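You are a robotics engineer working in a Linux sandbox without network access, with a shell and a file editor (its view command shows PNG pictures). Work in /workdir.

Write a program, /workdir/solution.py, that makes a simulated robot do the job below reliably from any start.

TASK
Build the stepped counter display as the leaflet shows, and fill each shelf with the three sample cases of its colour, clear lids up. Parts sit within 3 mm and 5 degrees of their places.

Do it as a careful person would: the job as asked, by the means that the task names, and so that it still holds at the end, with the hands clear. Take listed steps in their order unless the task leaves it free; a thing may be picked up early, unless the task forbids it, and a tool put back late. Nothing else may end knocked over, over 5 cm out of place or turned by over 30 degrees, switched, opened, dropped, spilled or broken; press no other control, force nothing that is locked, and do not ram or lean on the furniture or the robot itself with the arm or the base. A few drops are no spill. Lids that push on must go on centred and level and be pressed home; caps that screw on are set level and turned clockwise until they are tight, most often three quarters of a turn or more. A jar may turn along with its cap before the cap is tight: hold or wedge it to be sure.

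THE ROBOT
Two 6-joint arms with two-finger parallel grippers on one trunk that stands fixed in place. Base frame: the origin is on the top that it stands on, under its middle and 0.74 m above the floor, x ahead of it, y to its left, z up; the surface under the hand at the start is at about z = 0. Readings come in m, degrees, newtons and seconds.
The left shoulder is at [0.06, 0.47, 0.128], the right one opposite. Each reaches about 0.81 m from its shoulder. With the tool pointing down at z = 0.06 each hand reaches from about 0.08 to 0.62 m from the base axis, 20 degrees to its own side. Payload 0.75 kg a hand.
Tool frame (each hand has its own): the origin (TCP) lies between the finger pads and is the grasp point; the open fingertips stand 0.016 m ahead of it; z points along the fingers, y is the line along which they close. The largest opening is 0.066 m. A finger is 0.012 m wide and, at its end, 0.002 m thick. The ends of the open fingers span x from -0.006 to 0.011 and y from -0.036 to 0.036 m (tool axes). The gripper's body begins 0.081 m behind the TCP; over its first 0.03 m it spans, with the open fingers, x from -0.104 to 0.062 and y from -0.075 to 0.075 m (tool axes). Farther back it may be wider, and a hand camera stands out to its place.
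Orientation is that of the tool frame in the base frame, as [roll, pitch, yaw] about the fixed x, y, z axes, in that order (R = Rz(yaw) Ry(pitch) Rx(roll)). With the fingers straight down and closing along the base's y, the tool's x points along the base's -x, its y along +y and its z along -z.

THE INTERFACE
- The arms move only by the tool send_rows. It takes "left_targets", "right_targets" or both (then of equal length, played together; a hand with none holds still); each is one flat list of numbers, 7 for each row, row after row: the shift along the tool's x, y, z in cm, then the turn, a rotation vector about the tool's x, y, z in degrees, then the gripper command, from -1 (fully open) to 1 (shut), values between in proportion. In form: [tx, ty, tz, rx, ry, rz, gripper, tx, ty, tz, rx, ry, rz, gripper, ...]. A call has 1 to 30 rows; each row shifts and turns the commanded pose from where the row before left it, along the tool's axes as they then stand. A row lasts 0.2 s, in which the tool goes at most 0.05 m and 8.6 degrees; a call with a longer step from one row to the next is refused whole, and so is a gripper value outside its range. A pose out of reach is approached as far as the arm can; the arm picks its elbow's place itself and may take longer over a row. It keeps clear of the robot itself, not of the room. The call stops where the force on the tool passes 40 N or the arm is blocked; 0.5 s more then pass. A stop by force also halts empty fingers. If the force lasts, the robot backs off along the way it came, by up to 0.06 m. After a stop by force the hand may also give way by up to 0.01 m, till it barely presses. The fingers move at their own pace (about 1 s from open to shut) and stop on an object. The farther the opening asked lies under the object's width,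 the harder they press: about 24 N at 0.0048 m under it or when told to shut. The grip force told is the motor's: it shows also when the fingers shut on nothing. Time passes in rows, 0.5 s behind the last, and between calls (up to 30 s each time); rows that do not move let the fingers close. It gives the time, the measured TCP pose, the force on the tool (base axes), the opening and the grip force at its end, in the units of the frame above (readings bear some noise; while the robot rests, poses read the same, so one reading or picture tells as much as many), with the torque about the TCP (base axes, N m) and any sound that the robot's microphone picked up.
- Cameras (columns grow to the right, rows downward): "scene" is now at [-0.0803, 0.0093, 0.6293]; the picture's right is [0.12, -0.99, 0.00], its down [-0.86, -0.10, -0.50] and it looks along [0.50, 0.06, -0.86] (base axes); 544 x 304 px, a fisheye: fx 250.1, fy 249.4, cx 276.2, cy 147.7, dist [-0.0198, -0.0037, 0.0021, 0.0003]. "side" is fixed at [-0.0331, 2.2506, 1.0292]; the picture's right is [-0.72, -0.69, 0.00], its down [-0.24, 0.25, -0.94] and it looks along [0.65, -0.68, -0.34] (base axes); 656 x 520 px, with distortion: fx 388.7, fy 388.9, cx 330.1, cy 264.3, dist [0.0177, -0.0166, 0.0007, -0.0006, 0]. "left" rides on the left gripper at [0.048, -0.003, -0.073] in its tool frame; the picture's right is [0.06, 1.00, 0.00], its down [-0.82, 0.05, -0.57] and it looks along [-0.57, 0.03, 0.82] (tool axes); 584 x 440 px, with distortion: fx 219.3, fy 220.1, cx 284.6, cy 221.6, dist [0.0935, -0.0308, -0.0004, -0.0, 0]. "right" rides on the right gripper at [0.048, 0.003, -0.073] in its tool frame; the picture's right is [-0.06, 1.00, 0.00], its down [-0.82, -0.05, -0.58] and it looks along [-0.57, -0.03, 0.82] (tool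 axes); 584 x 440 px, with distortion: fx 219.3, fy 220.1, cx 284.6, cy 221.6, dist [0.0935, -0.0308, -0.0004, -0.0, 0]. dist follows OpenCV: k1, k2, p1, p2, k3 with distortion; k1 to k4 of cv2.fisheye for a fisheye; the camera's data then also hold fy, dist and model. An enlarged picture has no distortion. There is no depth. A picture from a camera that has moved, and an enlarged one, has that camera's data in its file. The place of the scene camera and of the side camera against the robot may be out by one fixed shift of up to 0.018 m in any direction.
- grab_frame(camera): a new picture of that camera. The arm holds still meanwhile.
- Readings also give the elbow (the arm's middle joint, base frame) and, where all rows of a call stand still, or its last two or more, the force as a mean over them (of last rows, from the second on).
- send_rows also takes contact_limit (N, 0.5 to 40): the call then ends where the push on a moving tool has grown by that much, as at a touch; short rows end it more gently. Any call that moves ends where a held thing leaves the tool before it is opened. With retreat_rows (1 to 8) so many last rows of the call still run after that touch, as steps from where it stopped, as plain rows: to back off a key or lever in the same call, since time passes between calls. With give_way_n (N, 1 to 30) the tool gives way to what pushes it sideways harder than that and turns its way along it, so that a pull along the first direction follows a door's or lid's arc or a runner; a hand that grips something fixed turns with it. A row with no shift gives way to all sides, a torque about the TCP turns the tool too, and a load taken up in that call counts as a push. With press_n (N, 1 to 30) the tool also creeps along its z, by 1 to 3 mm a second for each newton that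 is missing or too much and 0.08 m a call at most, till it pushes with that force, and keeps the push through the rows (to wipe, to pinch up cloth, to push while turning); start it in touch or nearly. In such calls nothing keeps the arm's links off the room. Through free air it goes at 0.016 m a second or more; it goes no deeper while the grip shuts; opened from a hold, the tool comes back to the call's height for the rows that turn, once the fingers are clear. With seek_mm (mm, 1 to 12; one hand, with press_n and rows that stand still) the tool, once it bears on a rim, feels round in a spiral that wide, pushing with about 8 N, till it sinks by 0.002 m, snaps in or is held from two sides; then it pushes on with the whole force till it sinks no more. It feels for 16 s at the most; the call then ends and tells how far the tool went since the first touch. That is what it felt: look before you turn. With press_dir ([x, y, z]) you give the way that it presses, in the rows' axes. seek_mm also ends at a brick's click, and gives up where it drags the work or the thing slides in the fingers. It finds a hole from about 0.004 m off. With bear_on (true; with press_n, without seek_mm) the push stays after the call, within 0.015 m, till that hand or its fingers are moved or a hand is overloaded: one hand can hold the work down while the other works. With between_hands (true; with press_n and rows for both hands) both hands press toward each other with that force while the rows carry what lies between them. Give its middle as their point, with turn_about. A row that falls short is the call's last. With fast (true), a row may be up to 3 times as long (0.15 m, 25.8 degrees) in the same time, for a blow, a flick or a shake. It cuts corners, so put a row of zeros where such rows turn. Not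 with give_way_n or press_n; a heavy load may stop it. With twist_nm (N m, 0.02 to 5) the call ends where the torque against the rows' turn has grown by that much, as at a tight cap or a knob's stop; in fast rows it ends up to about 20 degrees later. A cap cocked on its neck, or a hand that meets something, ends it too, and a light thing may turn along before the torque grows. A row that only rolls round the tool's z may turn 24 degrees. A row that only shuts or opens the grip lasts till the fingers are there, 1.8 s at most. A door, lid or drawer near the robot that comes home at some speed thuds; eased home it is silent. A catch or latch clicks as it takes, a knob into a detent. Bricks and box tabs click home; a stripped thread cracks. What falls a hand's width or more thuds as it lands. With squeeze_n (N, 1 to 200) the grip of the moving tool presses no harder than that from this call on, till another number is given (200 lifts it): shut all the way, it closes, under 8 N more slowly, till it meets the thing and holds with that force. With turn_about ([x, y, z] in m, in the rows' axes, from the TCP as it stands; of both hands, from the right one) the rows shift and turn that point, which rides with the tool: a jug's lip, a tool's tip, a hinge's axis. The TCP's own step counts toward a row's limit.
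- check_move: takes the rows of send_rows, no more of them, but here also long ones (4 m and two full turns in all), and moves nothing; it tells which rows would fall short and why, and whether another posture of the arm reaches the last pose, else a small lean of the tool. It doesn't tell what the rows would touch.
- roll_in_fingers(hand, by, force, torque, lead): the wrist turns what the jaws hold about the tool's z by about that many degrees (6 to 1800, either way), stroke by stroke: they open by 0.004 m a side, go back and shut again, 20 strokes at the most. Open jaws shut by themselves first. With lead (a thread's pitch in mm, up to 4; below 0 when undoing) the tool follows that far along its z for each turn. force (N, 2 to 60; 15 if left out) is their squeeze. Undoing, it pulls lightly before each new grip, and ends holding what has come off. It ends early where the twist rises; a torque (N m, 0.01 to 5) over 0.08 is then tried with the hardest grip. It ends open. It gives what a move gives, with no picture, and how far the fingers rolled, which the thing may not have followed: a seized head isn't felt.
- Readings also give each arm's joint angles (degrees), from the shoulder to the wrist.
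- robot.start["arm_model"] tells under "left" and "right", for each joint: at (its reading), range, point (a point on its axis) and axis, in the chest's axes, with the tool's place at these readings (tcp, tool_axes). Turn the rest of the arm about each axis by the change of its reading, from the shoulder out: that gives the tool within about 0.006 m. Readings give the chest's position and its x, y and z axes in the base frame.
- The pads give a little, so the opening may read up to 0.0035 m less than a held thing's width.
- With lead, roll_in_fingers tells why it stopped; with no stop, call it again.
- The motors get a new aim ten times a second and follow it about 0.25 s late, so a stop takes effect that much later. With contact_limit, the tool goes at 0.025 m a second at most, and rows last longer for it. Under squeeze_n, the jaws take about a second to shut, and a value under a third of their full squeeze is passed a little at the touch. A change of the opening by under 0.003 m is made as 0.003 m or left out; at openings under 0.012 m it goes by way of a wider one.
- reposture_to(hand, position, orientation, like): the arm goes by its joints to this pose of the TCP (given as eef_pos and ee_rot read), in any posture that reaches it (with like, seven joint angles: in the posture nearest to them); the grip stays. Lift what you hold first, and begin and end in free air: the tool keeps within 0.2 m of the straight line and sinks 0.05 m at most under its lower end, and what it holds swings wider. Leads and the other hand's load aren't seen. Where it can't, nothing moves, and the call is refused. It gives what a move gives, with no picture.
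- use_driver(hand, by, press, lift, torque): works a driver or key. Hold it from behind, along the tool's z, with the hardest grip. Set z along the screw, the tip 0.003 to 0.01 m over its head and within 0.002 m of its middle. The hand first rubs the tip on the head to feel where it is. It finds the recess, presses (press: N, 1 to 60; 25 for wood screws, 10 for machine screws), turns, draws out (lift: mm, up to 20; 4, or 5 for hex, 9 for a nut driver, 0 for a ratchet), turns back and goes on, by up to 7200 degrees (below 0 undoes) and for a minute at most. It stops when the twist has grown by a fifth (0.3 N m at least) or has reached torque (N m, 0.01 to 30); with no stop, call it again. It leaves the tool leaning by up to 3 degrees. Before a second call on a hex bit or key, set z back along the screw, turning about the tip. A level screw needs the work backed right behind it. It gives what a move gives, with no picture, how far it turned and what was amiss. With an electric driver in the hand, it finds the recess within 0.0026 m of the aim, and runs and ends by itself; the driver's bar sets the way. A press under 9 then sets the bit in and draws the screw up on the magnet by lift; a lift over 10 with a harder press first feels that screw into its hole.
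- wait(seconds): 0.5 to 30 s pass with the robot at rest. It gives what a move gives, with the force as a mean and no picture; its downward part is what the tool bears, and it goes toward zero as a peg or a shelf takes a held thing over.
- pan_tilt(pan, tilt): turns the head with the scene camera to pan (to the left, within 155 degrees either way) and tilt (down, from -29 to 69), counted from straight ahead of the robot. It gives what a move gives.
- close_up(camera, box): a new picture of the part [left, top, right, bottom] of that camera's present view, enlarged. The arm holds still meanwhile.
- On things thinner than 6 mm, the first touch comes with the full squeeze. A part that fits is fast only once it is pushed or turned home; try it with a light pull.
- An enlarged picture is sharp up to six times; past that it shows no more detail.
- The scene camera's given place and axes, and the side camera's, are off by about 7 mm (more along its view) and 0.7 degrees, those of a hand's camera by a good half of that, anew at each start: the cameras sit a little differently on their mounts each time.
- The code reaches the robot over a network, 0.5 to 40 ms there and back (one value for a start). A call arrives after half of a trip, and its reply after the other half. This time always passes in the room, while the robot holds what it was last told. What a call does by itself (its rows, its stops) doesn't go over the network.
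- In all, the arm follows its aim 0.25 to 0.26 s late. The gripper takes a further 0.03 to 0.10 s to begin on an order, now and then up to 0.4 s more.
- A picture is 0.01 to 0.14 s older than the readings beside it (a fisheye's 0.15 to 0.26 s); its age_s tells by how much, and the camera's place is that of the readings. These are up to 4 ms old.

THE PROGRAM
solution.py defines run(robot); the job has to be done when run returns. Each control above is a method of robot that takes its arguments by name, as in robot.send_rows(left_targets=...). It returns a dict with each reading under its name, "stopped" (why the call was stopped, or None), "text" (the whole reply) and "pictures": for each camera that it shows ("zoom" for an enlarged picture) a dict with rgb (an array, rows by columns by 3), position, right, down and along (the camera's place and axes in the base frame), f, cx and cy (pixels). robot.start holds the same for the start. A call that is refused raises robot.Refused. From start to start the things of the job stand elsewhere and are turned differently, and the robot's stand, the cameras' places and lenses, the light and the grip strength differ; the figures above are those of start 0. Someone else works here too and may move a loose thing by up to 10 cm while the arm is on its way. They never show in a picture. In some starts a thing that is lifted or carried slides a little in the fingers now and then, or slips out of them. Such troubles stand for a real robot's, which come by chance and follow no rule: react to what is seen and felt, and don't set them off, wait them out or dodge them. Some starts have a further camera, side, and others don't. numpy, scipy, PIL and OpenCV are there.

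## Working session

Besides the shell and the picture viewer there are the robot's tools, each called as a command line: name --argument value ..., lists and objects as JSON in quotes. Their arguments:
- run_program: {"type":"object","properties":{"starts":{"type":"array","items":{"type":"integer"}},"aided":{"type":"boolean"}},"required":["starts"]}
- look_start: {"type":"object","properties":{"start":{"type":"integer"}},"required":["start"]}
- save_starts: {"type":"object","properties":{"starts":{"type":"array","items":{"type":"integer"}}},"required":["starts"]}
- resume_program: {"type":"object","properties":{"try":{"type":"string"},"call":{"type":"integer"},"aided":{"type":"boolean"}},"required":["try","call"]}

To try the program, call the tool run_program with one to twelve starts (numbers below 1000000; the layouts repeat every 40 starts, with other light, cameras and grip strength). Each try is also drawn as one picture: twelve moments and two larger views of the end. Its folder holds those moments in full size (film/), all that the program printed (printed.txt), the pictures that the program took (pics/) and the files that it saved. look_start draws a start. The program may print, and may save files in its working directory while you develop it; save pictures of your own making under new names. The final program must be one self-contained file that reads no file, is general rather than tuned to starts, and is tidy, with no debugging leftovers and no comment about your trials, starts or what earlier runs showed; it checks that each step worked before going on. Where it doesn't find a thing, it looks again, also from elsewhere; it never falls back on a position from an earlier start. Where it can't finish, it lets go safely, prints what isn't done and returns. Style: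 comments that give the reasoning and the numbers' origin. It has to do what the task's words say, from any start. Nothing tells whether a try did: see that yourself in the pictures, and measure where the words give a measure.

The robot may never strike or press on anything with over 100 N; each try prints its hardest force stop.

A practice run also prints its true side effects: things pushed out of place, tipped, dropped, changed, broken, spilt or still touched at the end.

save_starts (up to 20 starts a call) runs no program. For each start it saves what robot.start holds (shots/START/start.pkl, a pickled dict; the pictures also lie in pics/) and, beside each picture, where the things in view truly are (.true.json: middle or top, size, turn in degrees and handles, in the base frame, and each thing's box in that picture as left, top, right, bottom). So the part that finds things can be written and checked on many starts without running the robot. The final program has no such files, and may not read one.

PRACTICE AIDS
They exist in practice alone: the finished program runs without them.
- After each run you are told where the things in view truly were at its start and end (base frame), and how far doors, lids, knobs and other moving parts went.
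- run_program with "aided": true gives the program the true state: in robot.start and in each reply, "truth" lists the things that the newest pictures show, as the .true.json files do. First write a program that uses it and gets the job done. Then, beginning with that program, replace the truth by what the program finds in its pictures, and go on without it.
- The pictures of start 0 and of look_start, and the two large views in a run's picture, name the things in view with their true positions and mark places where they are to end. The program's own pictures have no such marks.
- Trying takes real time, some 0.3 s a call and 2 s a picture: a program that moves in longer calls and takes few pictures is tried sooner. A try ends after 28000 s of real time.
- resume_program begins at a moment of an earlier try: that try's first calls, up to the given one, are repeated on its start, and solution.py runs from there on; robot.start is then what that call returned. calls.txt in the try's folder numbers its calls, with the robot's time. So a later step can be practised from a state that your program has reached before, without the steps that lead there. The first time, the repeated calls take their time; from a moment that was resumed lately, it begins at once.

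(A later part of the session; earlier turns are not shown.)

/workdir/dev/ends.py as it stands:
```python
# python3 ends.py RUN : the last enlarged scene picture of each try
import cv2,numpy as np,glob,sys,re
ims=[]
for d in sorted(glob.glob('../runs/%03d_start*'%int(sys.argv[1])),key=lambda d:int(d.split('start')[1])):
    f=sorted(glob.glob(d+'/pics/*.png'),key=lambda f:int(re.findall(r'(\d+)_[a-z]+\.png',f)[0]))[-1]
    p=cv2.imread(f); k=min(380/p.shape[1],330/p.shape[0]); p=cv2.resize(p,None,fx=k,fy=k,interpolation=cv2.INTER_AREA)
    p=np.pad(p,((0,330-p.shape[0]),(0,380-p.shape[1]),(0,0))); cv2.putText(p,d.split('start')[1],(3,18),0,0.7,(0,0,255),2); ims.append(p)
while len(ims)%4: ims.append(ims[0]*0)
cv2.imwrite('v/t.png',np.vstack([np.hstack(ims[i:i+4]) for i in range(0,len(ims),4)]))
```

run_program --starts '[200,201,202,203,204,205,206,207,208,209,210,211]'

```text
start 200: the program ran to its end; ended at 1018 s after 970 calls; force stops 0; side effects: none; picture: runs/084_start200/film.png
truly, at the start (base frame, m): display plinth middle [0.52, 0.017, 0.011], turned 100.0 degrees; stepped cheek middle [0.53, 0.187, 0.055], turned 90.0 degrees; stepped cheek middle [0.53, 0.235, 0.055], turned 90.0 degrees; display shelf middle [0.562, -0.266, 0.009], turned 102.0 degrees; sample case middle [0.53, 0.345, 0.013], turned 83.0 degrees; sample case middle [0.605, 0.285, 0.013], turned 83.0 degrees; sample case middle [0.364, 0.391, 0.009], turned 147.0 degrees; display shelf middle [0.49, -0.282, 0.009], turned 102.0 degrees; sample case middle [0.605, 0.405, 0.013], turned 93.0 degrees; sample case middle [0.427, 0.28, 0.013], turned -6.0 degrees; sample case middle [0.53, 0.285, 0.013], turned 98.0 degrees; display shelf middle [0.635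, -0.251, 0.009], turned 102.0 degrees; sample case middle [0.469, 0.39, 0.013], turned 44.0 degrees; sample case middle [0.552, 0.422, 0.013], turned 163.0 degrees; sample case middle [0.605, 0.345, 0.013], turned 88.0 degrees; header sign middle [0.429, -0.294, 0.042], turned 102.0 degrees
truly, at the end (base frame, m): display plinth middle [0.451, 0.011, 0.011], turned -150.0 degrees; stepped cheek middle [0.528, 0.055, 0.06], turned -150.0 degrees; stepped cheek middle [0.376, -0.034, 0.06], turned -150.0 degrees; display shelf middle [0.422, 0.062, 0.038], turned -150.0 degrees; sample case middle [0.376, 0.036, 0.046], turned 121.0 degrees; sample case middle [0.423, 0.062, 0.046], turned 30.0 degrees; sample case middle [0.469, 0.089, 0.046], turned 121.0 degrees; display shelf middle [0.448, 0.018, 0.06], turned 30.0 degrees; sample case middle [0.495, 0.045, 0.068], turned 31.0 degrees; sample case middle [0.402, -0.01, 0.068], turned 31.0 degrees; sample case middle [0.448, 0.018, 0.068], turned 120.0 degrees; display shelf middle [0.474, -0.028, 0.082], turned 30.0 degrees; sample case middle [0.427, -0.056, 0.09], turned 121.0 degrees; sample case middle [0.52, -0.001, 0.09], turned -149.0 degrees; sample case middle [0.474, -0.028, 0.09], turned 120.0 degrees; header sign middle [0.491, -0.056, 0.119], turned 30.0 degrees
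The display is built and filled.

start 201: the program ran to its end; ended at 1052 s after 995 calls; force stops 0; side effects: none; picture: runs/084_start201/film.png
truly, at the start (base frame, m): display plinth middle [0.498, -0.008, 0.011], turned 84.0 degrees; stepped cheek middle [0.48, 0.187, 0.055], turned 90.0 degrees; stepped cheek middle [0.48, 0.235, 0.055], turned 90.0 degrees; display shelf middle [0.508, -0.296, 0.009], turned 80.0 degrees; sample case middle [0.48, 0.345, 0.013], turned 83.0 degrees; sample case middle [0.555, 0.285, 0.013], turned 83.0 degrees; sample case middle [0.384, 0.284, 0.013], turned -45.0 degrees; display shelf middle [0.435, -0.283, 0.009], turned 80.0 degrees; sample case middle [0.563, 0.419, 0.013], turned -130.0 degrees; sample case middle [0.31, 0.346, 0.009], turned 131.0 degrees; sample case middle [0.48, 0.285, 0.013], turned 98.0 degrees; display shelf middle [0.581, -0.31, 0.009], turned 80.0 degrees; sample case middle [0.405, 0.345, 0.013], turned 98.0 degrees; sample case middle [0.423, 0.418, 0.013], turned -31.0 degrees; sample case middle [0.555, 0.345, 0.013], turned 88.0 degrees; header sign middle [0.374, -0.272, 0.042], turned 80.0 degrees
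truly, at the end (base frame, m): display plinth middle [0.417, 0.0, 0.011], turned -150.0 degrees; stepped cheek middle [0.341, -0.044, 0.06], turned -150.0 degrees; stepped cheek middle [0.493, 0.044, 0.06], turned -150.0 degrees; display shelf middle [0.387, 0.052, 0.038], turned 30.0 degrees; sample case middle [0.435, 0.078, 0.046], turned 120.0 degrees; sample case middle [0.388, 0.051, 0.046], turned 120.0 degrees; sample case middle [0.341, 0.024, 0.046], turned 30.0 degrees; display shelf middle [0.413, 0.006, 0.06], turned 30.0 degrees; sample case middle [0.367, -0.021, 0.068], turned -60.0 degrees; sample case middle [0.414, 0.006, 0.068], turned 30.0 degrees; sample case middle [0.46, 0.033, 0.068], turned -150.0 degrees; display shelf middle [0.439, -0.039, 0.082], turned -150.0 degrees; sample case middle [0.393, -0.066, 0.09], turned 120.0 degrees; sample case middle [0.487, -0.011, 0.09], turned 30.0 degrees; sample case middle [0.44, -0.039, 0.09], turned 120.0 degrees; header sign middle [0.456, -0.066, 0.119], turned -150.0 degrees
Trying again: the shelf is not where it was
The display is built and filled.

start 202: the program ran to its end; ended at 1132 s after 1003 calls; force stops 0; side effects: none; picture: runs/084_start202/film.png
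truly, at the start (base frame, m): display plinth middle [0.552, -0.061, 0.011], turned -161.0 degrees; stepped cheek middle [0.53, 0.137, 0.055], turned 90.0 degrees; stepped cheek middle [0.53, 0.185, 0.055], turned 90.0 degrees; display shelf middle [0.567, -0.347, 0.009], turned 97.0 degrees; sample case middle [0.53, 0.295, 0.013], turned 83.0 degrees; sample case middle [0.535, 0.234, 0.013], turned 42.0 degrees; sample case middle [0.455, 0.355, 0.013], turned 83.0 degrees; display shelf middle [0.493, -0.356, 0.009], turned 97.0 degrees; sample case middle [0.605, 0.355, 0.013], turned 93.0 degrees; sample case middle [0.455, 0.235, 0.013], turned 93.0 degrees; sample case middle [0.362, 0.331, 0.009], turned -20.0 degrees; display shelf middle [0.64, -0.338, 0.009], turned 97.0 degrees; sample case middle [0.455, 0.295, 0.013], turned 98.0 degrees; sample case middle [0.53, 0.355, 0.013], turned 88.0 degrees; sample case middle [0.619, 0.223, 0.013], turned -93.0 degrees; header sign middle [0.432, -0.364, 0.042], turned 97.0 degrees
truly, at the end (base frame, m): display plinth middle [0.423, -0.029, 0.011], turned 20.0 degrees; stepped cheek middle [0.341, -0.06, 0.06], turned -160.0 degrees; stepped cheek middle [0.505, 0.001, 0.06], turned -160.0 degrees; display shelf middle [0.402, 0.027, 0.038], turned 20.0 degrees; sample case middle [0.352, 0.008, 0.046], turned 110.0 degrees; sample case middle [0.402, 0.026, 0.046], turned 110.0 degrees; sample case middle [0.452, 0.045, 0.046], turned 111.0 degrees; display shelf middle [0.421, -0.022, 0.06], turned -160.0 degrees; sample case middle [0.37, -0.041, 0.068], turned 111.0 degrees; sample case middle [0.471, -0.003, 0.068], turned -159.0 degrees; sample case middle [0.421, -0.022, 0.068], turned -70.0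 degrees; display shelf middle [0.439, -0.071, 0.082], turned 21.0 degrees; sample case middle [0.49, -0.051, 0.09], turned -159.0 degrees; sample case middle [0.388, -0.09, 0.09], turned 111.0 degrees; sample case middle [0.438, -0.071, 0.09], turned -159.0 degrees; header sign middle [0.45, -0.101, 0.119], turned 21.0 degrees
Trying again: the right arm stopped: stopped in row 16 (right hand): the held thing left the tool; the commanded pose is now the measured one
The display is built and filled.

start 203: the program ran to its end; ended at 1141 s after 1046 calls; force stops 0; side effects: none; picture: runs/084_start203/film.png
truly, at the start (base frame, m): display plinth middle [0.513, -0.043, 0.011], turned 87.0 degrees; stepped cheek middle [0.53, 0.137, 0.055], turned 90.0 degrees; stepped cheek middle [0.53, 0.185, 0.055], turned 90.0 degrees; display shelf middle [0.546, -0.344, 0.009], turned 98.0 degrees; sample case middle [0.521, 0.317, 0.013], turned -127.0 degrees; sample case middle [0.605, 0.235, 0.013], turned 83.0 degrees; sample case middle [0.455, 0.355, 0.013], turned 83.0 degrees; display shelf middle [0.473, -0.353, 0.009], turned 98.0 degrees; sample case middle [0.586, 0.345, 0.013], turned 88.0 degrees; sample case middle [0.455, 0.235, 0.013], turned 93.0 degrees; sample case middle [0.53, 0.235, 0.013], turned 98.0 degrees; display shelf middle [0.619, -0.334, 0.009], turned 98.0 degrees; sample case middle [0.455, 0.295, 0.013], turned 98.0 degrees; sample case middle [0.361, 0.233, 0.009], turned 82.0 degrees; sample case middle [0.605, 0.295, 0.013], turned 88.0 degrees; header sign middle [0.411, -0.362, 0.042], turned 98.0 degrees
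truly, at the end (base frame, m): display plinth middle [0.453, -0.041, 0.011], turned -139.0 degrees; stepped cheek middle [0.52, 0.016, 0.06], turned -139.0 degrees; stepped cheek middle [0.387, -0.099, 0.06], turned -139.0 degrees; display shelf middle [0.415, 0.003, 0.038], turned -139.0 degrees; sample case middle [0.456, 0.038, 0.046], turned -49.0 degrees; sample case middle [0.416, 0.003, 0.046], turned 41.0 degrees; sample case middle [0.375, -0.032, 0.046], turned 131.0 degrees; display shelf middle [0.449, -0.036, 0.06], turned -139.0 degrees; sample case middle [0.408, -0.072, 0.068], turned 131.0 degrees; sample case middle [0.49, -0.001, 0.068], turned -139.0 degrees; sample case middle [0.449, -0.036, 0.068], turned 131.0 degrees; display shelf middle [0.483, -0.075, 0.082], turned 41.0 degrees; sample case middle [0.524, -0.041, 0.09], turned 131.0 degrees; sample case middle [0.483, -0.076, 0.09], turned 41.0 degrees; sample case middle [0.442, -0.111, 0.09], turned 131.0 degrees; header sign middle [0.504, -0.1, 0.119], turned 41.0 degrees
Trying again: the right arm stopped: stopped in row 9 (right hand): the held thing left the tool; the commanded pose is now the measured one
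Trying again: the shelf is not where it was
The display is built and filled.

start 204: the program ran to its end; ended at 1090 s after 1090 calls; force stops 0; side effects: none; picture: runs/084_start204/film.png
truly, at the start (base frame, m): display plinth middle [0.559, -0.041, 0.011], turned -7.0 degrees; stepped cheek middle [0.53, 0.137, 0.055], turned 90.0 degrees; stepped cheek middle [0.53, 0.185, 0.055], turned 90.0 degrees; display shelf middle [0.552, -0.333, 0.009], turned 74.0 degrees; sample case middle [0.53, 0.295, 0.013], turned 83.0 degrees; sample case middle [0.605, 0.235, 0.013], turned 83.0 degrees; sample case middle [0.536, 0.225, 0.013], turned 154.0 degrees; display shelf middle [0.481, -0.313, 0.009], turned 74.0 degrees; sample case middle [0.605, 0.355, 0.013], turned 93.0 degrees; sample case middle [0.363, 0.314, 0.009], turned -1.0 degrees; sample case middle [0.363, 0.252, 0.009], turned -86.0 degrees; display shelf middle [0.623, -0.354, 0.009], turned 74.0 degrees; sample case middle [0.43, 0.294, 0.013], turned 101.0 degrees; sample case middle [0.438, 0.373, 0.013], turned -7.0 degrees; sample case middle [0.605, 0.295, 0.013], turned 88.0 degrees; header sign middle [0.421, -0.296, 0.042], turned 74.0 degrees
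truly, at the end (base frame, m): display plinth middle [0.437, -0.038, 0.011], turned -150.0 degrees; stepped cheek middle [0.361, -0.082, 0.06], turned -150.0 degrees; stepped cheek middle [0.514, 0.005, 0.06], turned -150.0 degrees; display shelf middle [0.408, 0.014, 0.038], turned 30.0 degrees; sample case middle [0.362, -0.013, 0.046], turned 120.0 degrees; sample case middle [0.456, 0.041, 0.046], turned 30.0 degrees; sample case middle [0.409, 0.013, 0.046], turned -150.0 degrees; display shelf middle [0.434, -0.032, 0.06], turned 30.0 degrees; sample case middle [0.387, -0.059, 0.068], turned 120.0 degrees; sample case middle [0.434, -0.032, 0.068], turned -60.0 degrees; sample case middle [0.481, -0.005, 0.068], turned -150.0 degrees; display shelf middle [0.459, -0.076, 0.082], turned 30.0 degrees; sample case middle [0.507, -0.049, 0.09], turned 120.0 degrees; sample case middle [0.413, -0.103, 0.09], turned 30.0 degrees; sample case middle [0.46, -0.076, 0.09], turned 120.0 degrees; header sign middle [0.475, -0.105, 0.119], turned -150.0 degrees
The display is built and filled.

start 205: the program ran to its end; ended at 1071 s after 1015 calls; force stops 0; side effects: none; picture: runs/084_start205/film.png
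truly, at the start (base frame, m): display plinth middle [0.618, 0.015, 0.011], turned -83.0 degrees; stepped cheek middle [0.53, 0.187, 0.055], turned 90.0 degrees; stepped cheek middle [0.53, 0.235, 0.055], turned 90.0 degrees; display shelf middle [0.526, -0.262, 0.009], turned 90.0 degrees; sample case middle [0.367, 0.315, 0.009], turned 11.0 degrees; sample case middle [0.51, 0.327, 0.013], turned -99.0 degrees; sample case middle [0.455, 0.405, 0.013], turned 83.0 degrees; display shelf middle [0.452, -0.261, 0.009], turned 90.0 degrees; sample case middle [0.605, 0.405, 0.013], turned 93.0 degrees; sample case middle [0.455, 0.285, 0.013], turned 93.0 degrees; sample case middle [0.36, 0.394, 0.009], turned -61.0 degrees; display shelf middle [0.6, -0.262, 0.009], turned 90.0 degrees; sample case middle [0.455, 0.345, 0.013], turned 98.0 degrees; sample case middle [0.515, 0.385, 0.013], turned 165.0 degrees; sample case middle [0.586, 0.349, 0.013], turned 159.0 degrees; header sign middle [0.39, -0.261, 0.042], turned 90.0 degrees
truly, at the end (base frame, m): display plinth middle [0.442, 0.017, 0.011], turned 70.0 degrees; stepped cheek middle [0.412, -0.066, 0.06], turned -110.0 degrees; stepped cheek middle [0.472, 0.099, 0.06], turned -110.0 degrees; display shelf middle [0.386, 0.036, 0.038], turned 70.0 degrees; sample case middle [0.368, -0.015, 0.046], turned 160.0 degrees; sample case middle [0.386, 0.035, 0.046], turned -110.0 degrees; sample case middle [0.404, 0.088, 0.046], turned -20.0 degrees; display shelf middle [0.435, 0.019, 0.06], turned -110.0 degrees; sample case middle [0.454, 0.069, 0.068], turned -20.0 degrees; sample case middle [0.417, -0.033, 0.068], turned 160.0 degrees; sample case middle [0.435, 0.019, 0.068], turned 70.0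 degrees; display shelf middle [0.484, 0.002, 0.082], turned 70.0 degrees; sample case middle [0.501, 0.052, 0.09], turned 161.0 degrees; sample case middle [0.466, -0.05, 0.09], turned -110.0 degrees; sample case middle [0.483, 0.003, 0.09], turned -110.0 degrees; header sign middle [0.514, -0.01, 0.119], turned 70.0 degrees
The display is built and filled.

start 206: the program ran to its end; ended at 1088 s after 963 calls; force stops 0; side effects: none; picture: runs/084_start206/film.png
truly, at the start (base frame, m): display plinth middle [0.523, -0.034, 0.011], turned -90.0 degrees; stepped cheek middle [0.539, 0.135, 0.055], turned 89.0 degrees; stepped cheek middle [0.54, 0.183, 0.055], turned 89.0 degrees; display shelf middle [0.576, -0.333, 0.009], turned 93.0 degrees; sample case middle [0.542, 0.293, 0.013], turned 82.0 degrees; sample case middle [0.616, 0.232, 0.013], turned 82.0 degrees; sample case middle [0.457, 0.349, 0.013], turned 96.0 degrees; display shelf middle [0.502, -0.338, 0.009], turned 93.0 degrees; sample case middle [0.618, 0.352, 0.013], turned 92.0 degrees; sample case middle [0.466, 0.235, 0.013], turned 92.0 degrees; sample case middle [0.362, 0.289, 0.009], turned -158.0 degrees; display shelf middle [0.65, -0.329, 0.009], turned 93.0 degrees; sample case middle [0.604, 0.295, 0.013], turned 107.0 degrees; sample case middle [0.522, 0.371, 0.013], turned 14.0 degrees; sample case middle [0.525, 0.225, 0.013], turned -127.0 degrees; header sign middle [0.441, -0.341, 0.042], turned 93.0 degrees
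truly, at the end (base frame, m): display plinth middle [0.431, -0.031, 0.011], turned 21.0 degrees; stepped cheek middle [0.349, -0.062, 0.06], turned -159.0 degrees; stepped cheek middle [0.513, 0.0, 0.06], turned -159.0 degrees; display shelf middle [0.41, 0.025, 0.038], turned 21.0 degrees; sample case middle [0.361, 0.005, 0.046], turned 111.0 degrees; sample case middle [0.411, 0.024, 0.046], turned 21.0 degrees; sample case middle [0.462, 0.044, 0.046], turned 111.0 degrees; display shelf middle [0.429, -0.024, 0.06], turned -159.0 degrees; sample case middle [0.378, -0.043, 0.068], turned 111.0 degrees; sample case middle [0.479, -0.005, 0.068], turned 111.0 degrees; sample case middle [0.43, -0.024, 0.068], turned -69.0 degrees; display shelf middle [0.447, -0.073, 0.082], turned -159.0 degrees; sample case middle [0.497, -0.054, 0.09], turned 111.0 degrees; sample case middle [0.396, -0.092, 0.09], turned 21.0 degrees; sample case middle [0.447, -0.073, 0.09], turned 111.0 degrees; header sign middle [0.459, -0.103, 0.119], turned -159.0 degrees
The display is built and filled.

start 207: the program ran to its end; ended at 1063 s after 967 calls; force stops 0; side effects: none; picture: runs/084_start207/film.png
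truly, at the start (base frame, m): display plinth middle [0.573, -0.025, 0.011], turned 9.0 degrees; stepped cheek middle [0.53, 0.187, 0.055], turned 90.0 degrees; stepped cheek middle [0.53, 0.235, 0.055], turned 90.0 degrees; display shelf middle [0.578, -0.296, 0.009], turned 98.0 degrees; sample case middle [0.439, 0.274, 0.013], turned 63.0 degrees; sample case middle [0.593, 0.427, 0.013], turned 70.0 degrees; sample case middle [0.428, 0.374, 0.013], turned 139.0 degrees; display shelf middle [0.504, -0.307, 0.009], turned 98.0 degrees; sample case middle [0.362, 0.387, 0.009], turned 31.0 degrees; sample case middle [0.361, 0.281, 0.009], turned -97.0 degrees; sample case middle [0.582, 0.302, 0.013], turned -87.0 degrees; display shelf middle [0.651, -0.285, 0.009], turned 98.0 degrees; sample case middle [0.512, 0.356, 0.013], turned -88.0 degrees; sample case middle [0.53, 0.405, 0.013], turned 88.0 degrees; sample case middle [0.611, 0.359, 0.013], turned -67.0 degrees; header sign middle [0.443, -0.316, 0.042], turned 98.0 degrees
truly, at the end (base frame, m): display plinth middle [0.447, -0.008, 0.011], turned -121.0 degrees; stepped cheek middle [0.403, -0.084, 0.06], turned -121.0 degrees; stepped cheek middle [0.492, 0.068, 0.06], turned -121.0 degrees; display shelf middle [0.397, 0.023, 0.038], turned 59.0 degrees; sample case middle [0.397, 0.023, 0.046], turned 149.0 degrees; sample case middle [0.369, -0.025, 0.046], turned 149.0 degrees; sample case middle [0.424, 0.069, 0.046], turned -121.0 degrees; display shelf middle [0.441, -0.005, 0.06], turned 59.0 degrees; sample case middle [0.469, 0.042, 0.068], turned 149.0 degrees; sample case middle [0.441, -0.004, 0.068], turned -121.0 degrees; sample case middle [0.414, -0.052, 0.068], turned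 -31.0 degrees; display shelf middle [0.486, -0.031, 0.082], turned 59.0 degrees; sample case middle [0.514, 0.016, 0.09], turned -31.0 degrees; sample case middle [0.458, -0.077, 0.09], turned 149.0 degrees; sample case middle [0.486, -0.031, 0.09], turned -30.0 degrees; header sign middle [0.514, -0.047, 0.119], turned 59.0 degrees
The display is built and filled.

start 208: the program ran to its end; ended at 1138 s after 1042 calls; force stops 0; side effects: none; picture: runs/084_start208/film.png
truly, at the start (base frame, m): display plinth middle [0.604, 0.009, 0.011], turned -74.0 degrees; stepped cheek middle [0.53, 0.187, 0.055], turned 90.0 degrees; stepped cheek middle [0.53, 0.235, 0.055], turned 90.0 degrees; display shelf middle [0.534, -0.279, 0.009], turned 98.0 degrees; sample case middle [0.36, 0.414, 0.009], turned 157.0 degrees; sample case middle [0.605, 0.285, 0.013], turned 83.0 degrees; sample case middle [0.455, 0.405, 0.013], turned 83.0 degrees; display shelf middle [0.46, -0.29, 0.009], turned 98.0 degrees; sample case middle [0.527, 0.388, 0.013], turned -152.0 degrees; sample case middle [0.455, 0.285, 0.013], turned 93.0 degrees; sample case middle [0.53, 0.285, 0.013], turned 98.0 degrees; display shelf middle [0.607, -0.268, 0.009], turned 98.0 degrees; sample case middle [0.455, 0.345, 0.013], turned 98.0 degrees; sample case middle [0.365, 0.324, 0.009], turned 39.0 degrees; sample case middle [0.605, 0.345, 0.013], turned 88.0 degrees; header sign middle [0.399, -0.299, 0.042], turned 98.0 degrees
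truly, at the end (base frame, m): display plinth middle [0.483, -0.004, 0.011], turned 42.0 degrees; stepped cheek middle [0.418, -0.063, 0.06], turned -138.0 degrees; stepped cheek middle [0.549, 0.054, 0.06], turned -138.0 degrees; display shelf middle [0.444, 0.04, 0.038], turned 42.0 degrees; sample case middle [0.445, 0.039, 0.046], turned 132.0 degrees; sample case middle [0.405, 0.003, 0.046], turned 42.0 degrees; sample case middle [0.485, 0.076, 0.046], turned 132.0 degrees; display shelf middle [0.479, 0.001, 0.06], turned -138.0 degrees; sample case middle [0.439, -0.035, 0.068], turned -138.0 degrees; sample case middle [0.52, 0.037, 0.068], turned 132.0 degrees; sample case middle [0.478, 0.001, 0.068], turned 132.0 degrees; display shelf middle [0.513, -0.038, 0.082], turned 42.0 degrees; sample case middle [0.554, -0.002, 0.09], turned 132.0 degrees; sample case middle [0.513, -0.039, 0.09], turned -48.0 degrees; sample case middle [0.473, -0.075, 0.09], turned 132.0 degrees; header sign middle [0.535, -0.062, 0.119], turned 42.0 degrees
Trying again: the left arm stopped: stopped in row 22 (left hand): the held thing left the tool; the commanded pose is now the measured one
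The display is built and filled.

start 209: the program ran to its end; ended at 999 s after 953 calls; force stops 0; side effects: none; picture: runs/084_start209/film.png
truly, at the start (base frame, m): display plinth middle [0.502, -0.047, 0.011], turned 108.0 degrees; stepped cheek middle [0.532, 0.149, 0.055], turned 90.0 degrees; stepped cheek middle [0.532, 0.197, 0.055], turned 90.0 degrees; display shelf middle [0.54, -0.365, 0.009], turned 97.0 degrees; sample case middle [0.533, 0.307, 0.013], turned 83.0 degrees; sample case middle [0.423, 0.299, 0.013], turned 99.0 degrees; sample case middle [0.558, 0.247, 0.013], turned -155.0 degrees; display shelf middle [0.467, -0.375, 0.009], turned 97.0 degrees; sample case middle [0.608, 0.367, 0.013], turned 93.0 degrees; sample case middle [0.417, 0.242, 0.013], turned 168.0 degrees; sample case middle [0.496, 0.255, 0.013], turned -81.0 degrees; display shelf middle [0.614, -0.356, 0.009], turned 97.0 degrees; sample case middle [0.362, 0.332, 0.009], turned -81.0 degrees; sample case middle [0.557, 0.369, 0.013], turned 87.0 degrees; sample case middle [0.608, 0.307, 0.013], turned 88.0 degrees; header sign middle [0.406, -0.383, 0.042], turned 97.0 degrees
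truly, at the end (base frame, m): display plinth middle [0.451, -0.023, 0.011], turned -149.0 degrees; stepped cheek middle [0.527, 0.022, 0.06], turned -149.0 degrees; stepped cheek middle [0.375, -0.068, 0.06], turned -149.0 degrees; display shelf middle [0.42, 0.028, 0.038], turned 31.0 degrees; sample case middle [0.374, 0.001, 0.046], turned 121.0 degrees; sample case middle [0.467, 0.055, 0.046], turned -149.0 degrees; sample case middle [0.421, 0.027, 0.046], turned -149.0 degrees; display shelf middle [0.447, -0.017, 0.06], turned 31.0 degrees; sample case middle [0.493, 0.01, 0.068], turned 30.0 degrees; sample case middle [0.448, -0.017, 0.068], turned 121.0 degrees; sample case middle [0.401, -0.044, 0.068], turned 31.0 degrees; display shelf middle [0.474, -0.061, 0.082], turned -149.0 degrees; sample case middle [0.427, -0.089, 0.09], turned -149.0 degrees; sample case middle [0.52, -0.034, 0.09], turned 121.0 degrees; sample case middle [0.474, -0.061, 0.09], turned 121.0 degrees; header sign middle [0.49, -0.089, 0.119], turned 31.0 degrees
The display is built and filled.

start 210: the program ran to its end; ended at 1001 s after 912 calls; force stops 0; side effects: none; picture: runs/084_start210/film.png
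truly, at the start (base frame, m): display plinth middle [0.522, 0.014, 0.011], turned 94.0 degrees; stepped cheek middle [0.53, 0.187, 0.055], turned 90.0 degrees; stepped cheek middle [0.53, 0.235, 0.055], turned 90.0 degrees; display shelf middle [0.547, -0.284, 0.009], turned 77.0 degrees; sample case middle [0.489, 0.335, 0.013], turned -175.0 degrees; sample case middle [0.569, 0.278, 0.013], turned 104.0 degrees; sample case middle [0.432, 0.414, 0.013], turned 13.0 degrees; display shelf middle [0.475, -0.268, 0.009], turned 77.0 degrees; sample case middle [0.605, 0.405, 0.013], turned 93.0 degrees; sample case middle [0.369, 0.278, 0.009], turned -88.0 degrees; sample case middle [0.426, 0.284, 0.013], turned 112.0 degrees; display shelf middle [0.62, -0.3, 0.009], turned 77.0 degrees; sample case middle [0.365, 0.388, 0.009], turned -65.0 degrees; sample case middle [0.516, 0.427, 0.013], turned -130.0 degrees; sample case middle [0.605, 0.345, 0.013], turned 88.0 degrees; header sign middle [0.415, -0.255, 0.042], turned 77.0 degrees
truly, at the end (base frame, m): display plinth middle [0.449, 0.007, 0.011], turned -130.0 degrees; stepped cheek middle [0.505, 0.075, 0.06], turned -130.0 degrees; stepped cheek middle [0.393, -0.061, 0.06], turned -130.0 degrees; display shelf middle [0.403, 0.046, 0.038], turned -130.0 degrees; sample case middle [0.369, 0.004, 0.046], turned -130.0 degrees; sample case middle [0.404, 0.045, 0.046], turned 140.0 degrees; sample case middle [0.438, 0.087, 0.046], turned 50.0 degrees; display shelf middle [0.443, 0.011, 0.06], turned -130.0 degrees; sample case middle [0.477, 0.053, 0.068], turned 140.0 degrees; sample case middle [0.444, 0.012, 0.068], turned 50.0 degrees; sample case middle [0.408, -0.03, 0.068], turned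 -129.0 degrees; display shelf middle [0.483, -0.021, 0.082], turned 50.0 degrees; sample case middle [0.448, -0.063, 0.09], turned -130.0 degrees; sample case middle [0.517, 0.021, 0.09], turned 140.0 degrees; sample case middle [0.482, -0.021, 0.09], turned 140.0 degrees; header sign middle [0.509, -0.042, 0.119], turned -130.0 degrees
The display is built and filled.

start 211: the program ran to its end; ended at 985 s after 938 calls; force stops 0; side effects: none; picture: runs/084_start211/film.png
truly, at the start (base frame, m): display plinth middle [0.502, -0.019, 0.011], turned 81.0 degrees; stepped cheek middle [0.53, 0.187, 0.055], turned 90.0 degrees; stepped cheek middle [0.53, 0.235, 0.055], turned 90.0 degrees; display shelf middle [0.551, -0.315, 0.009], turned 100.0 degrees; sample case middle [0.53, 0.345, 0.013], turned 83.0 degrees; sample case middle [0.605, 0.285, 0.013], turned 83.0 degrees; sample case middle [0.439, 0.368, 0.013], turned -87.0 degrees; display shelf middle [0.478, -0.328, 0.009], turned 100.0 degrees; sample case middle [0.605, 0.405, 0.013], turned 93.0 degrees; sample case middle [0.362, 0.35, 0.009], turned 148.0 degrees; sample case middle [0.456, 0.276, 0.013], turned 119.0 degrees; display shelf middle [0.623, -0.302, 0.009], turned 100.0 degrees; sample case middle [0.361, 0.286, 0.009], turned 72.0 degrees; sample case middle [0.53, 0.405, 0.013], turned 88.0 degrees; sample case middle [0.605, 0.345, 0.013], turned 88.0 degrees; header sign middle [0.417, -0.339, 0.042], turned 100.0 degrees
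truly, at the end (base frame, m): display plinth middle [0.486, 0.001, 0.011], turned -139.0 degrees; stepped cheek middle [0.553, 0.059, 0.06], turned -139.0 degrees; stepped cheek middle [0.42, -0.057, 0.06], turned -139.0 degrees; display shelf middle [0.448, 0.046, 0.038], turned 41.0 degrees; sample case middle [0.407, 0.01, 0.046], turned 130.0 degrees; sample case middle [0.449, 0.046, 0.046], turned 131.0 degrees; sample case middle [0.489, 0.081, 0.046], turned -49.0 degrees; display shelf middle [0.482, 0.007, 0.06], turned 41.0 degrees; sample case middle [0.523, 0.042, 0.068], turned 131.0 degrees; sample case middle [0.483, 0.006, 0.068], turned 41.0 degrees; sample case middle [0.442, -0.029, 0.068], turned -139.0 degrees; display shelf middle [0.516, -0.033, 0.082], turned 41.0 degrees; sample case middle [0.517, -0.033, 0.09], turned 131.0 degrees; sample case middle [0.556, 0.003, 0.09], turned 132.0 degrees; sample case middle [0.475, -0.069, 0.09], turned 131.0 degrees; header sign middle [0.537, -0.057, 0.119], turned 41.0 degrees
The display is built and filled.
```

```bash
cd /workdir/runs; sed -n 2400,2451p /workdir/solution.py; ls 083_start230/pics | head -12; ls 083_start230/pics | wc -l; cat /tmp/m.py; grep -v -E "send_rows$|close_up$|reposture_to$|grab_frame$|check_move$|pan_tilt$|wait$" 083_start230/calls.txt | head
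```

```text
        # The search from afar takes all parts to stand level on the table or a tray. So it comes second for one
        # that has fallen. Nor is it believed where it finds a part just where the hand saw none, unless that is
        # a thin one in its holder, which the hand sees edge-on.
        if self.fallen:
            self.locate(self.fallen)
        self.find_parts()
        if gone and lost is not self.fallen and (lost.name not in HOLDERS or self.missing(lost)):
            for twin in self.named(lost.name, lost.colour):
                if twin.parent is None and gap(twin.T, lost.T)[0] < 8:
                    self.forget(twin)
            self.locate(lost)
        self.check_display()

    def build(self):
        self.wake()
        self.first_survey()
        trouble, fewest = None, len(self.places())
        while self.troubles < 10:
            try:
                if trouble:
                    self.recover(trouble)
                    trouble = None
                if not self.step():
                    return
            except (Trouble, ValueError) as new:  # ValueError: a fit that has broken down
                print('Trying again:', new)
                trouble, self.troubles = new, self.troubles + 1
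            if len(self.places()) < fewest:
                self.troubles, self.tried, fewest = 0, [], len(self.places())
        raise trouble

    def finish(self):
        """Sets down what a hand still holds and gets both clear; tells what is not done."""
        for _ in range(3):
            try:
                self.clear_hands(True)
                break
            except Exception as trouble:
                print('While letting go:', trouble)
        if not self.named('plinth'):
            return ['everything']
        return [f'{colour} {name}' for name, colour, _, _ in self.places()]


def run(robot):
    builder = Builder(robot)
    try:
        builder.build()
    except Exception as trouble:  # whatever it is, the hands still have to let go
        print('Giving up:', trouble)
    undone = builder.finish()
    print('Not in place: ' + ', '.join(undone) if undone else 'The display is built and filled.')
000_left.json
000_left.png
000_right.json
000_right.png
000_scene.json
000_scene.png
000_side.json
000_side.png
008_zoom.json
008_zoom.png
012_zoom.json
012_zoom.png
652
import sys,glob,cv2,numpy as np
d=sys.argv[1]; ims=[]
for n in sys.argv[2:]:
    f=glob.glob(f'{d}/pics/{int(n):03d}_*.png')[0]
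    im=cv2.imread(f); s=480/im.shape[1]; im=cv2.resize(im,None,fx=s,fy=s); c=np.zeros((362,480,3),np.uint8); c[:min(362,im.shape[0])]=im[:362]
    cv2.putText(c,n,(5,20),0,0.7,(0,255,255),2); ims.append(c)
while len(ims)%3: ims.append(np.zeros_like(ims[0]))
cv2.imwrite('/workdir/dev/v/t.png',np.vstack([np.hstack(ims[i:i+3]) for i in range(0,len(ims),3)]))
```

```bash
cd /workdir/dev; python3 ends.py 84; cp v/t.png v/ends84.png; sed -n 2365,2400p /workdir/solution.py; grep -n "def clear_hands" -A32 /workdir/solution.py; cd ../runs; for d in 084_start202 084_start203 084_start208 084_start200; do echo $d; awk '{print $4}' $d/calls.txt | sort | uniq -c | tr '\n' ' '; echo; grep -E "wait" $d/calls.txt | awk '{printf "%s ",$1}'; echo; done
```

```text
        return True

    def lose(self, part):
        self.forget(part)
        if part.parent:
            self.fallen = part
        part.put(part.T)

    def clear_hands(self, put_back):
        """Takes both hands away from the work. A part that is still held stays so, or is put back."""
        for arm in self.arms:
            arm.note(self.robot.wait(seconds=0.5))
            if arm.held and not arm.feels(arm.width):
                self.lose(arm.held)
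                arm.held = None
            if not arm.held and arm.asked < arm.opening - 2:
                arm.grip(min(arm.opening + 10, OPEN))
            if arm.at_work:
                arm.rise(40)
            if arm.held and put_back:
                self.put_back(arm)
        self.park()
        for arm in self.arms:
            if not arm.held:
                arm.grip(OPEN)

    def recover(self, trouble):
        """Gets the hands clear and finds out how things lie now."""
        # A part that lies askew may have been misjudged or bumped.
        lost = trouble.thing if isinstance(trouble, Lost) else next((part for part in self.things if part.askew), None)
        gone = lost and lost.name in GRIPPED and lost.seat is None and not any(arm.held is lost for arm in self.arms)
        if gone:
            self.lose(lost)
        self.clear_hands(isinstance(trouble, BadHold) or self.troubles > 3 or not self.carrying)
        self.verify()
        # The search from afar takes all parts to stand level on the table or a tray. So it comes second for one
2373:    def clear_hands(self, put_back):
2374-        """Takes both hands away from the work. A part that is still held stays so, or is put back."""
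2375-        for arm in self.arms:
2376-            arm.note(self.robot.wait(seconds=0.5))
2377-            if arm.held and not arm.feels(arm.width):
2378-                self.lose(arm.held)
2379-                arm.held = None
2380-            if not arm.held and arm.asked < arm.opening - 2:
2381-                arm.grip(min(arm.opening + 10, OPEN))
2382-            if arm.at_work:
2383-                arm.rise(40)
2384-            if arm.held and put_back:
2385-                self.put_back(arm)
2386-        self.park()
2387-        for arm in self.arms:
2388-            if not arm.held:
2389-                arm.grip(OPEN)
2390-
2391-    def recover(self, trouble):
2392-        """Gets the hands clear and finds out how things lie now."""
2393-        # A part that lies askew may have been misjudged or bumped.
2394-        lost = trouble.thing if isinstance(trouble, Lost) else next((part for part in self.things if part.askew), None)
2395-        gone = lost and lost.name in GRIPPED and lost.seat is None and not any(arm.held is lost for arm in self.arms)
2396-        if gone:
2397-            self.lose(lost)
2398-        self.clear_hands(isinstance(trouble, BadHold) or self.troubles > 3 or not self.carrying)
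2399-        self.verify()
2400-        # The search from afar takes all parts to stand level on the table or a tray. So it comes second for one
2401-        # that has fallen. Nor is it believed where it finds a part just where the hand saw none, unless that is
2402-        # a thin one in its holder, which the hand sees edge-on.
2403-        if self.fallen:
2404-            self.locate(self.fallen)
2405-        self.find_parts()
084_start202
    301 close_up       1 grab_frame       1 pan_tilt       3 reposture_to     579 send_rows     118 wait 
6 9 12 15 18 22 25 28 31 34 38 49 53 78 82 102 105 114 120 145 152 157 161 170 176 199 206 221 225 248 251 270 276 288 297 318 325 330 333 342 351 369 376 381 385 401 406 419 420 433 441 446 457 463 478 485 493 497 508 515 526 533 538 543 553 560 572 579 584 589 600 608 622 629 634 638 647 655 667 674 679 684 694 702 716 723 728 733 744 752 766 773 778 783 794 803 816 823 829 836 849 858 874 881 886 891 902 908 924 931 938 942 951 958 982 989 1000 1001 
084_start203
    314 close_up       1 grab_frame       1 pan_tilt       3 reposture_to     604 send_rows     123 wait 
6 9 12 15 18 22 25 28 31 34 38 49 53 67 71 88 93 102 110 140 149 181 188 193 199 209 215 234 241 257 262 281 287 308 312 322 329 346 354 381 388 394 398 407 408 422 429 433 443 448 465 472 477 479 480 494 498 507 512 528 535 542 546 556 563 578 585 590 595 605 612 626 633 638 643 653 658 672 679 684 689 700 705 719 726 732 737 748 753 764 771 776 781 792 800 816 823 828 833 843 850 864 871 876 881 891 899 913 920 925 930 940 948 963 970 977 980 989 994 1025 1032 1043 1044 
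084_start208
    326 close_up       1 grab_frame       1 pan_tilt       3 reposture_to     587 send_rows     124 wait 
6 9 12 15 18 22 25 28 31 34 38 49 53 66 74 94 98 106 114 140 147 152 156 166 172 192 199 216 219 237 240 263 268 278 283 299 307 328 337 349 358 376 383 389 392 402 411 432 439 444 447 457 466 483 490 497 501 512 514 529 534 541 546 553 566 575 589 596 601 606 617 622 634 641 646 650 660 668 682 689 694 698 708 713 729 736 741 747 756 761 775 782 787 792 802 809 822 829 834 838 848 854 864 871 876 881 893 902 917 924 929 933 943 949 964 971 978 981 990 997 1021 1028 1039 1040 
084_start200
    289 close_up       1 grab_frame       1 pan_tilt       2 reposture_to     562 send_rows     115 wait 
6 9 12 15 18 22 25 28 31 34 38 48 52 65 68 86 90 101 107 126 133 138 142 151 157 179 186 202 208 228 232 252 256 267 273 292 299 304 307 316 322 342 349 354 357 375 379 389 395 413 420 427 433 444 450 465 472 477 483 493 499 513 520 525 531 543 549 561 568 573 578 588 594 610 617 622 627 637 643 658 665 670 675 685 691 706 713 718 723 733 742 760 767 772 777 789 798 812 819 825 832 844 851 866 874 887 894 901 906 916 924 949 956 967 968 
```

View /workdir/dev/v/ends84.png

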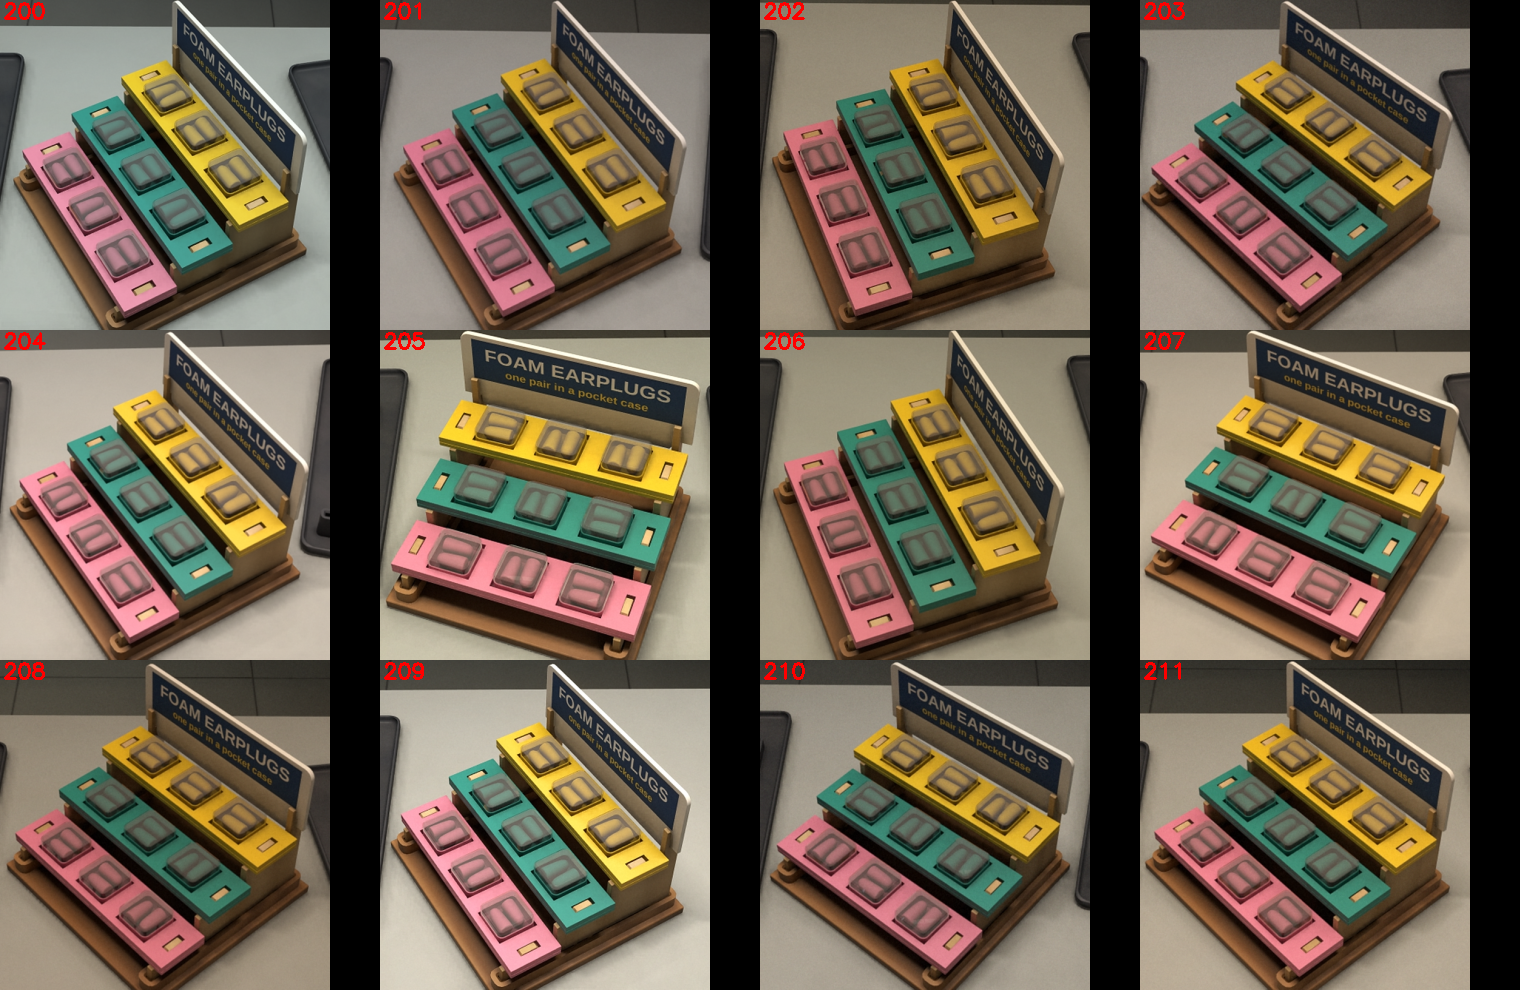

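```bash
cd /workdir/runs; cat > /tmp/slips.py <<'EOF'
# the pictures just before and after each recovery (two waits in a row, or nearly)
import sys,glob,re,cv2,numpy as np
rows=[]
for d in sys.argv[1:]:
    calls=[l.split() for l in open(d+'/calls.txt')]
    w=[int(c[0]) for c in calls if c[3]=='wait']
    pics=sorted((int(re.findall(r'/(\d+)_',f)[-1]),f) for f in glob.glob(d+'/pics/*.png'))
    at=[a for a,b in zip(w,w[1:]) if b-a<=2][:-1]
    print(d,at)
    for a in at:
        sel=[p for p in pics if p[0]<a][-2:]+[p for p in pics if p[0]>a][:3]
        r=[]
        for n,f in sel:
            p=cv2.imread(f); k=min(310/p.shape[1],230/p.shape[0]); p=cv2.resize(p,None,fx=k,fy=k,interpolation=cv2.INTER_AREA)
            p=np.pad(p,((0,230-p.shape[0]),(0,310-p.shape[1]),(0,0))); cv2.putText(p,d.split('start')[1]+':'+str(n),(3,18),0,0.6,(0,0,255),2); r.append(p)
        rows.append(np.hstack(r))
cv2.imwrite('/workdir/dev/v/slips.png',np.vstack(rows))
EOF
python3 /tmp/slips.py 084_start202 084_start203 084_start208
```

```text
084_start202 [419]
084_start203 [407, 477, 479]
084_start208 [512]
```

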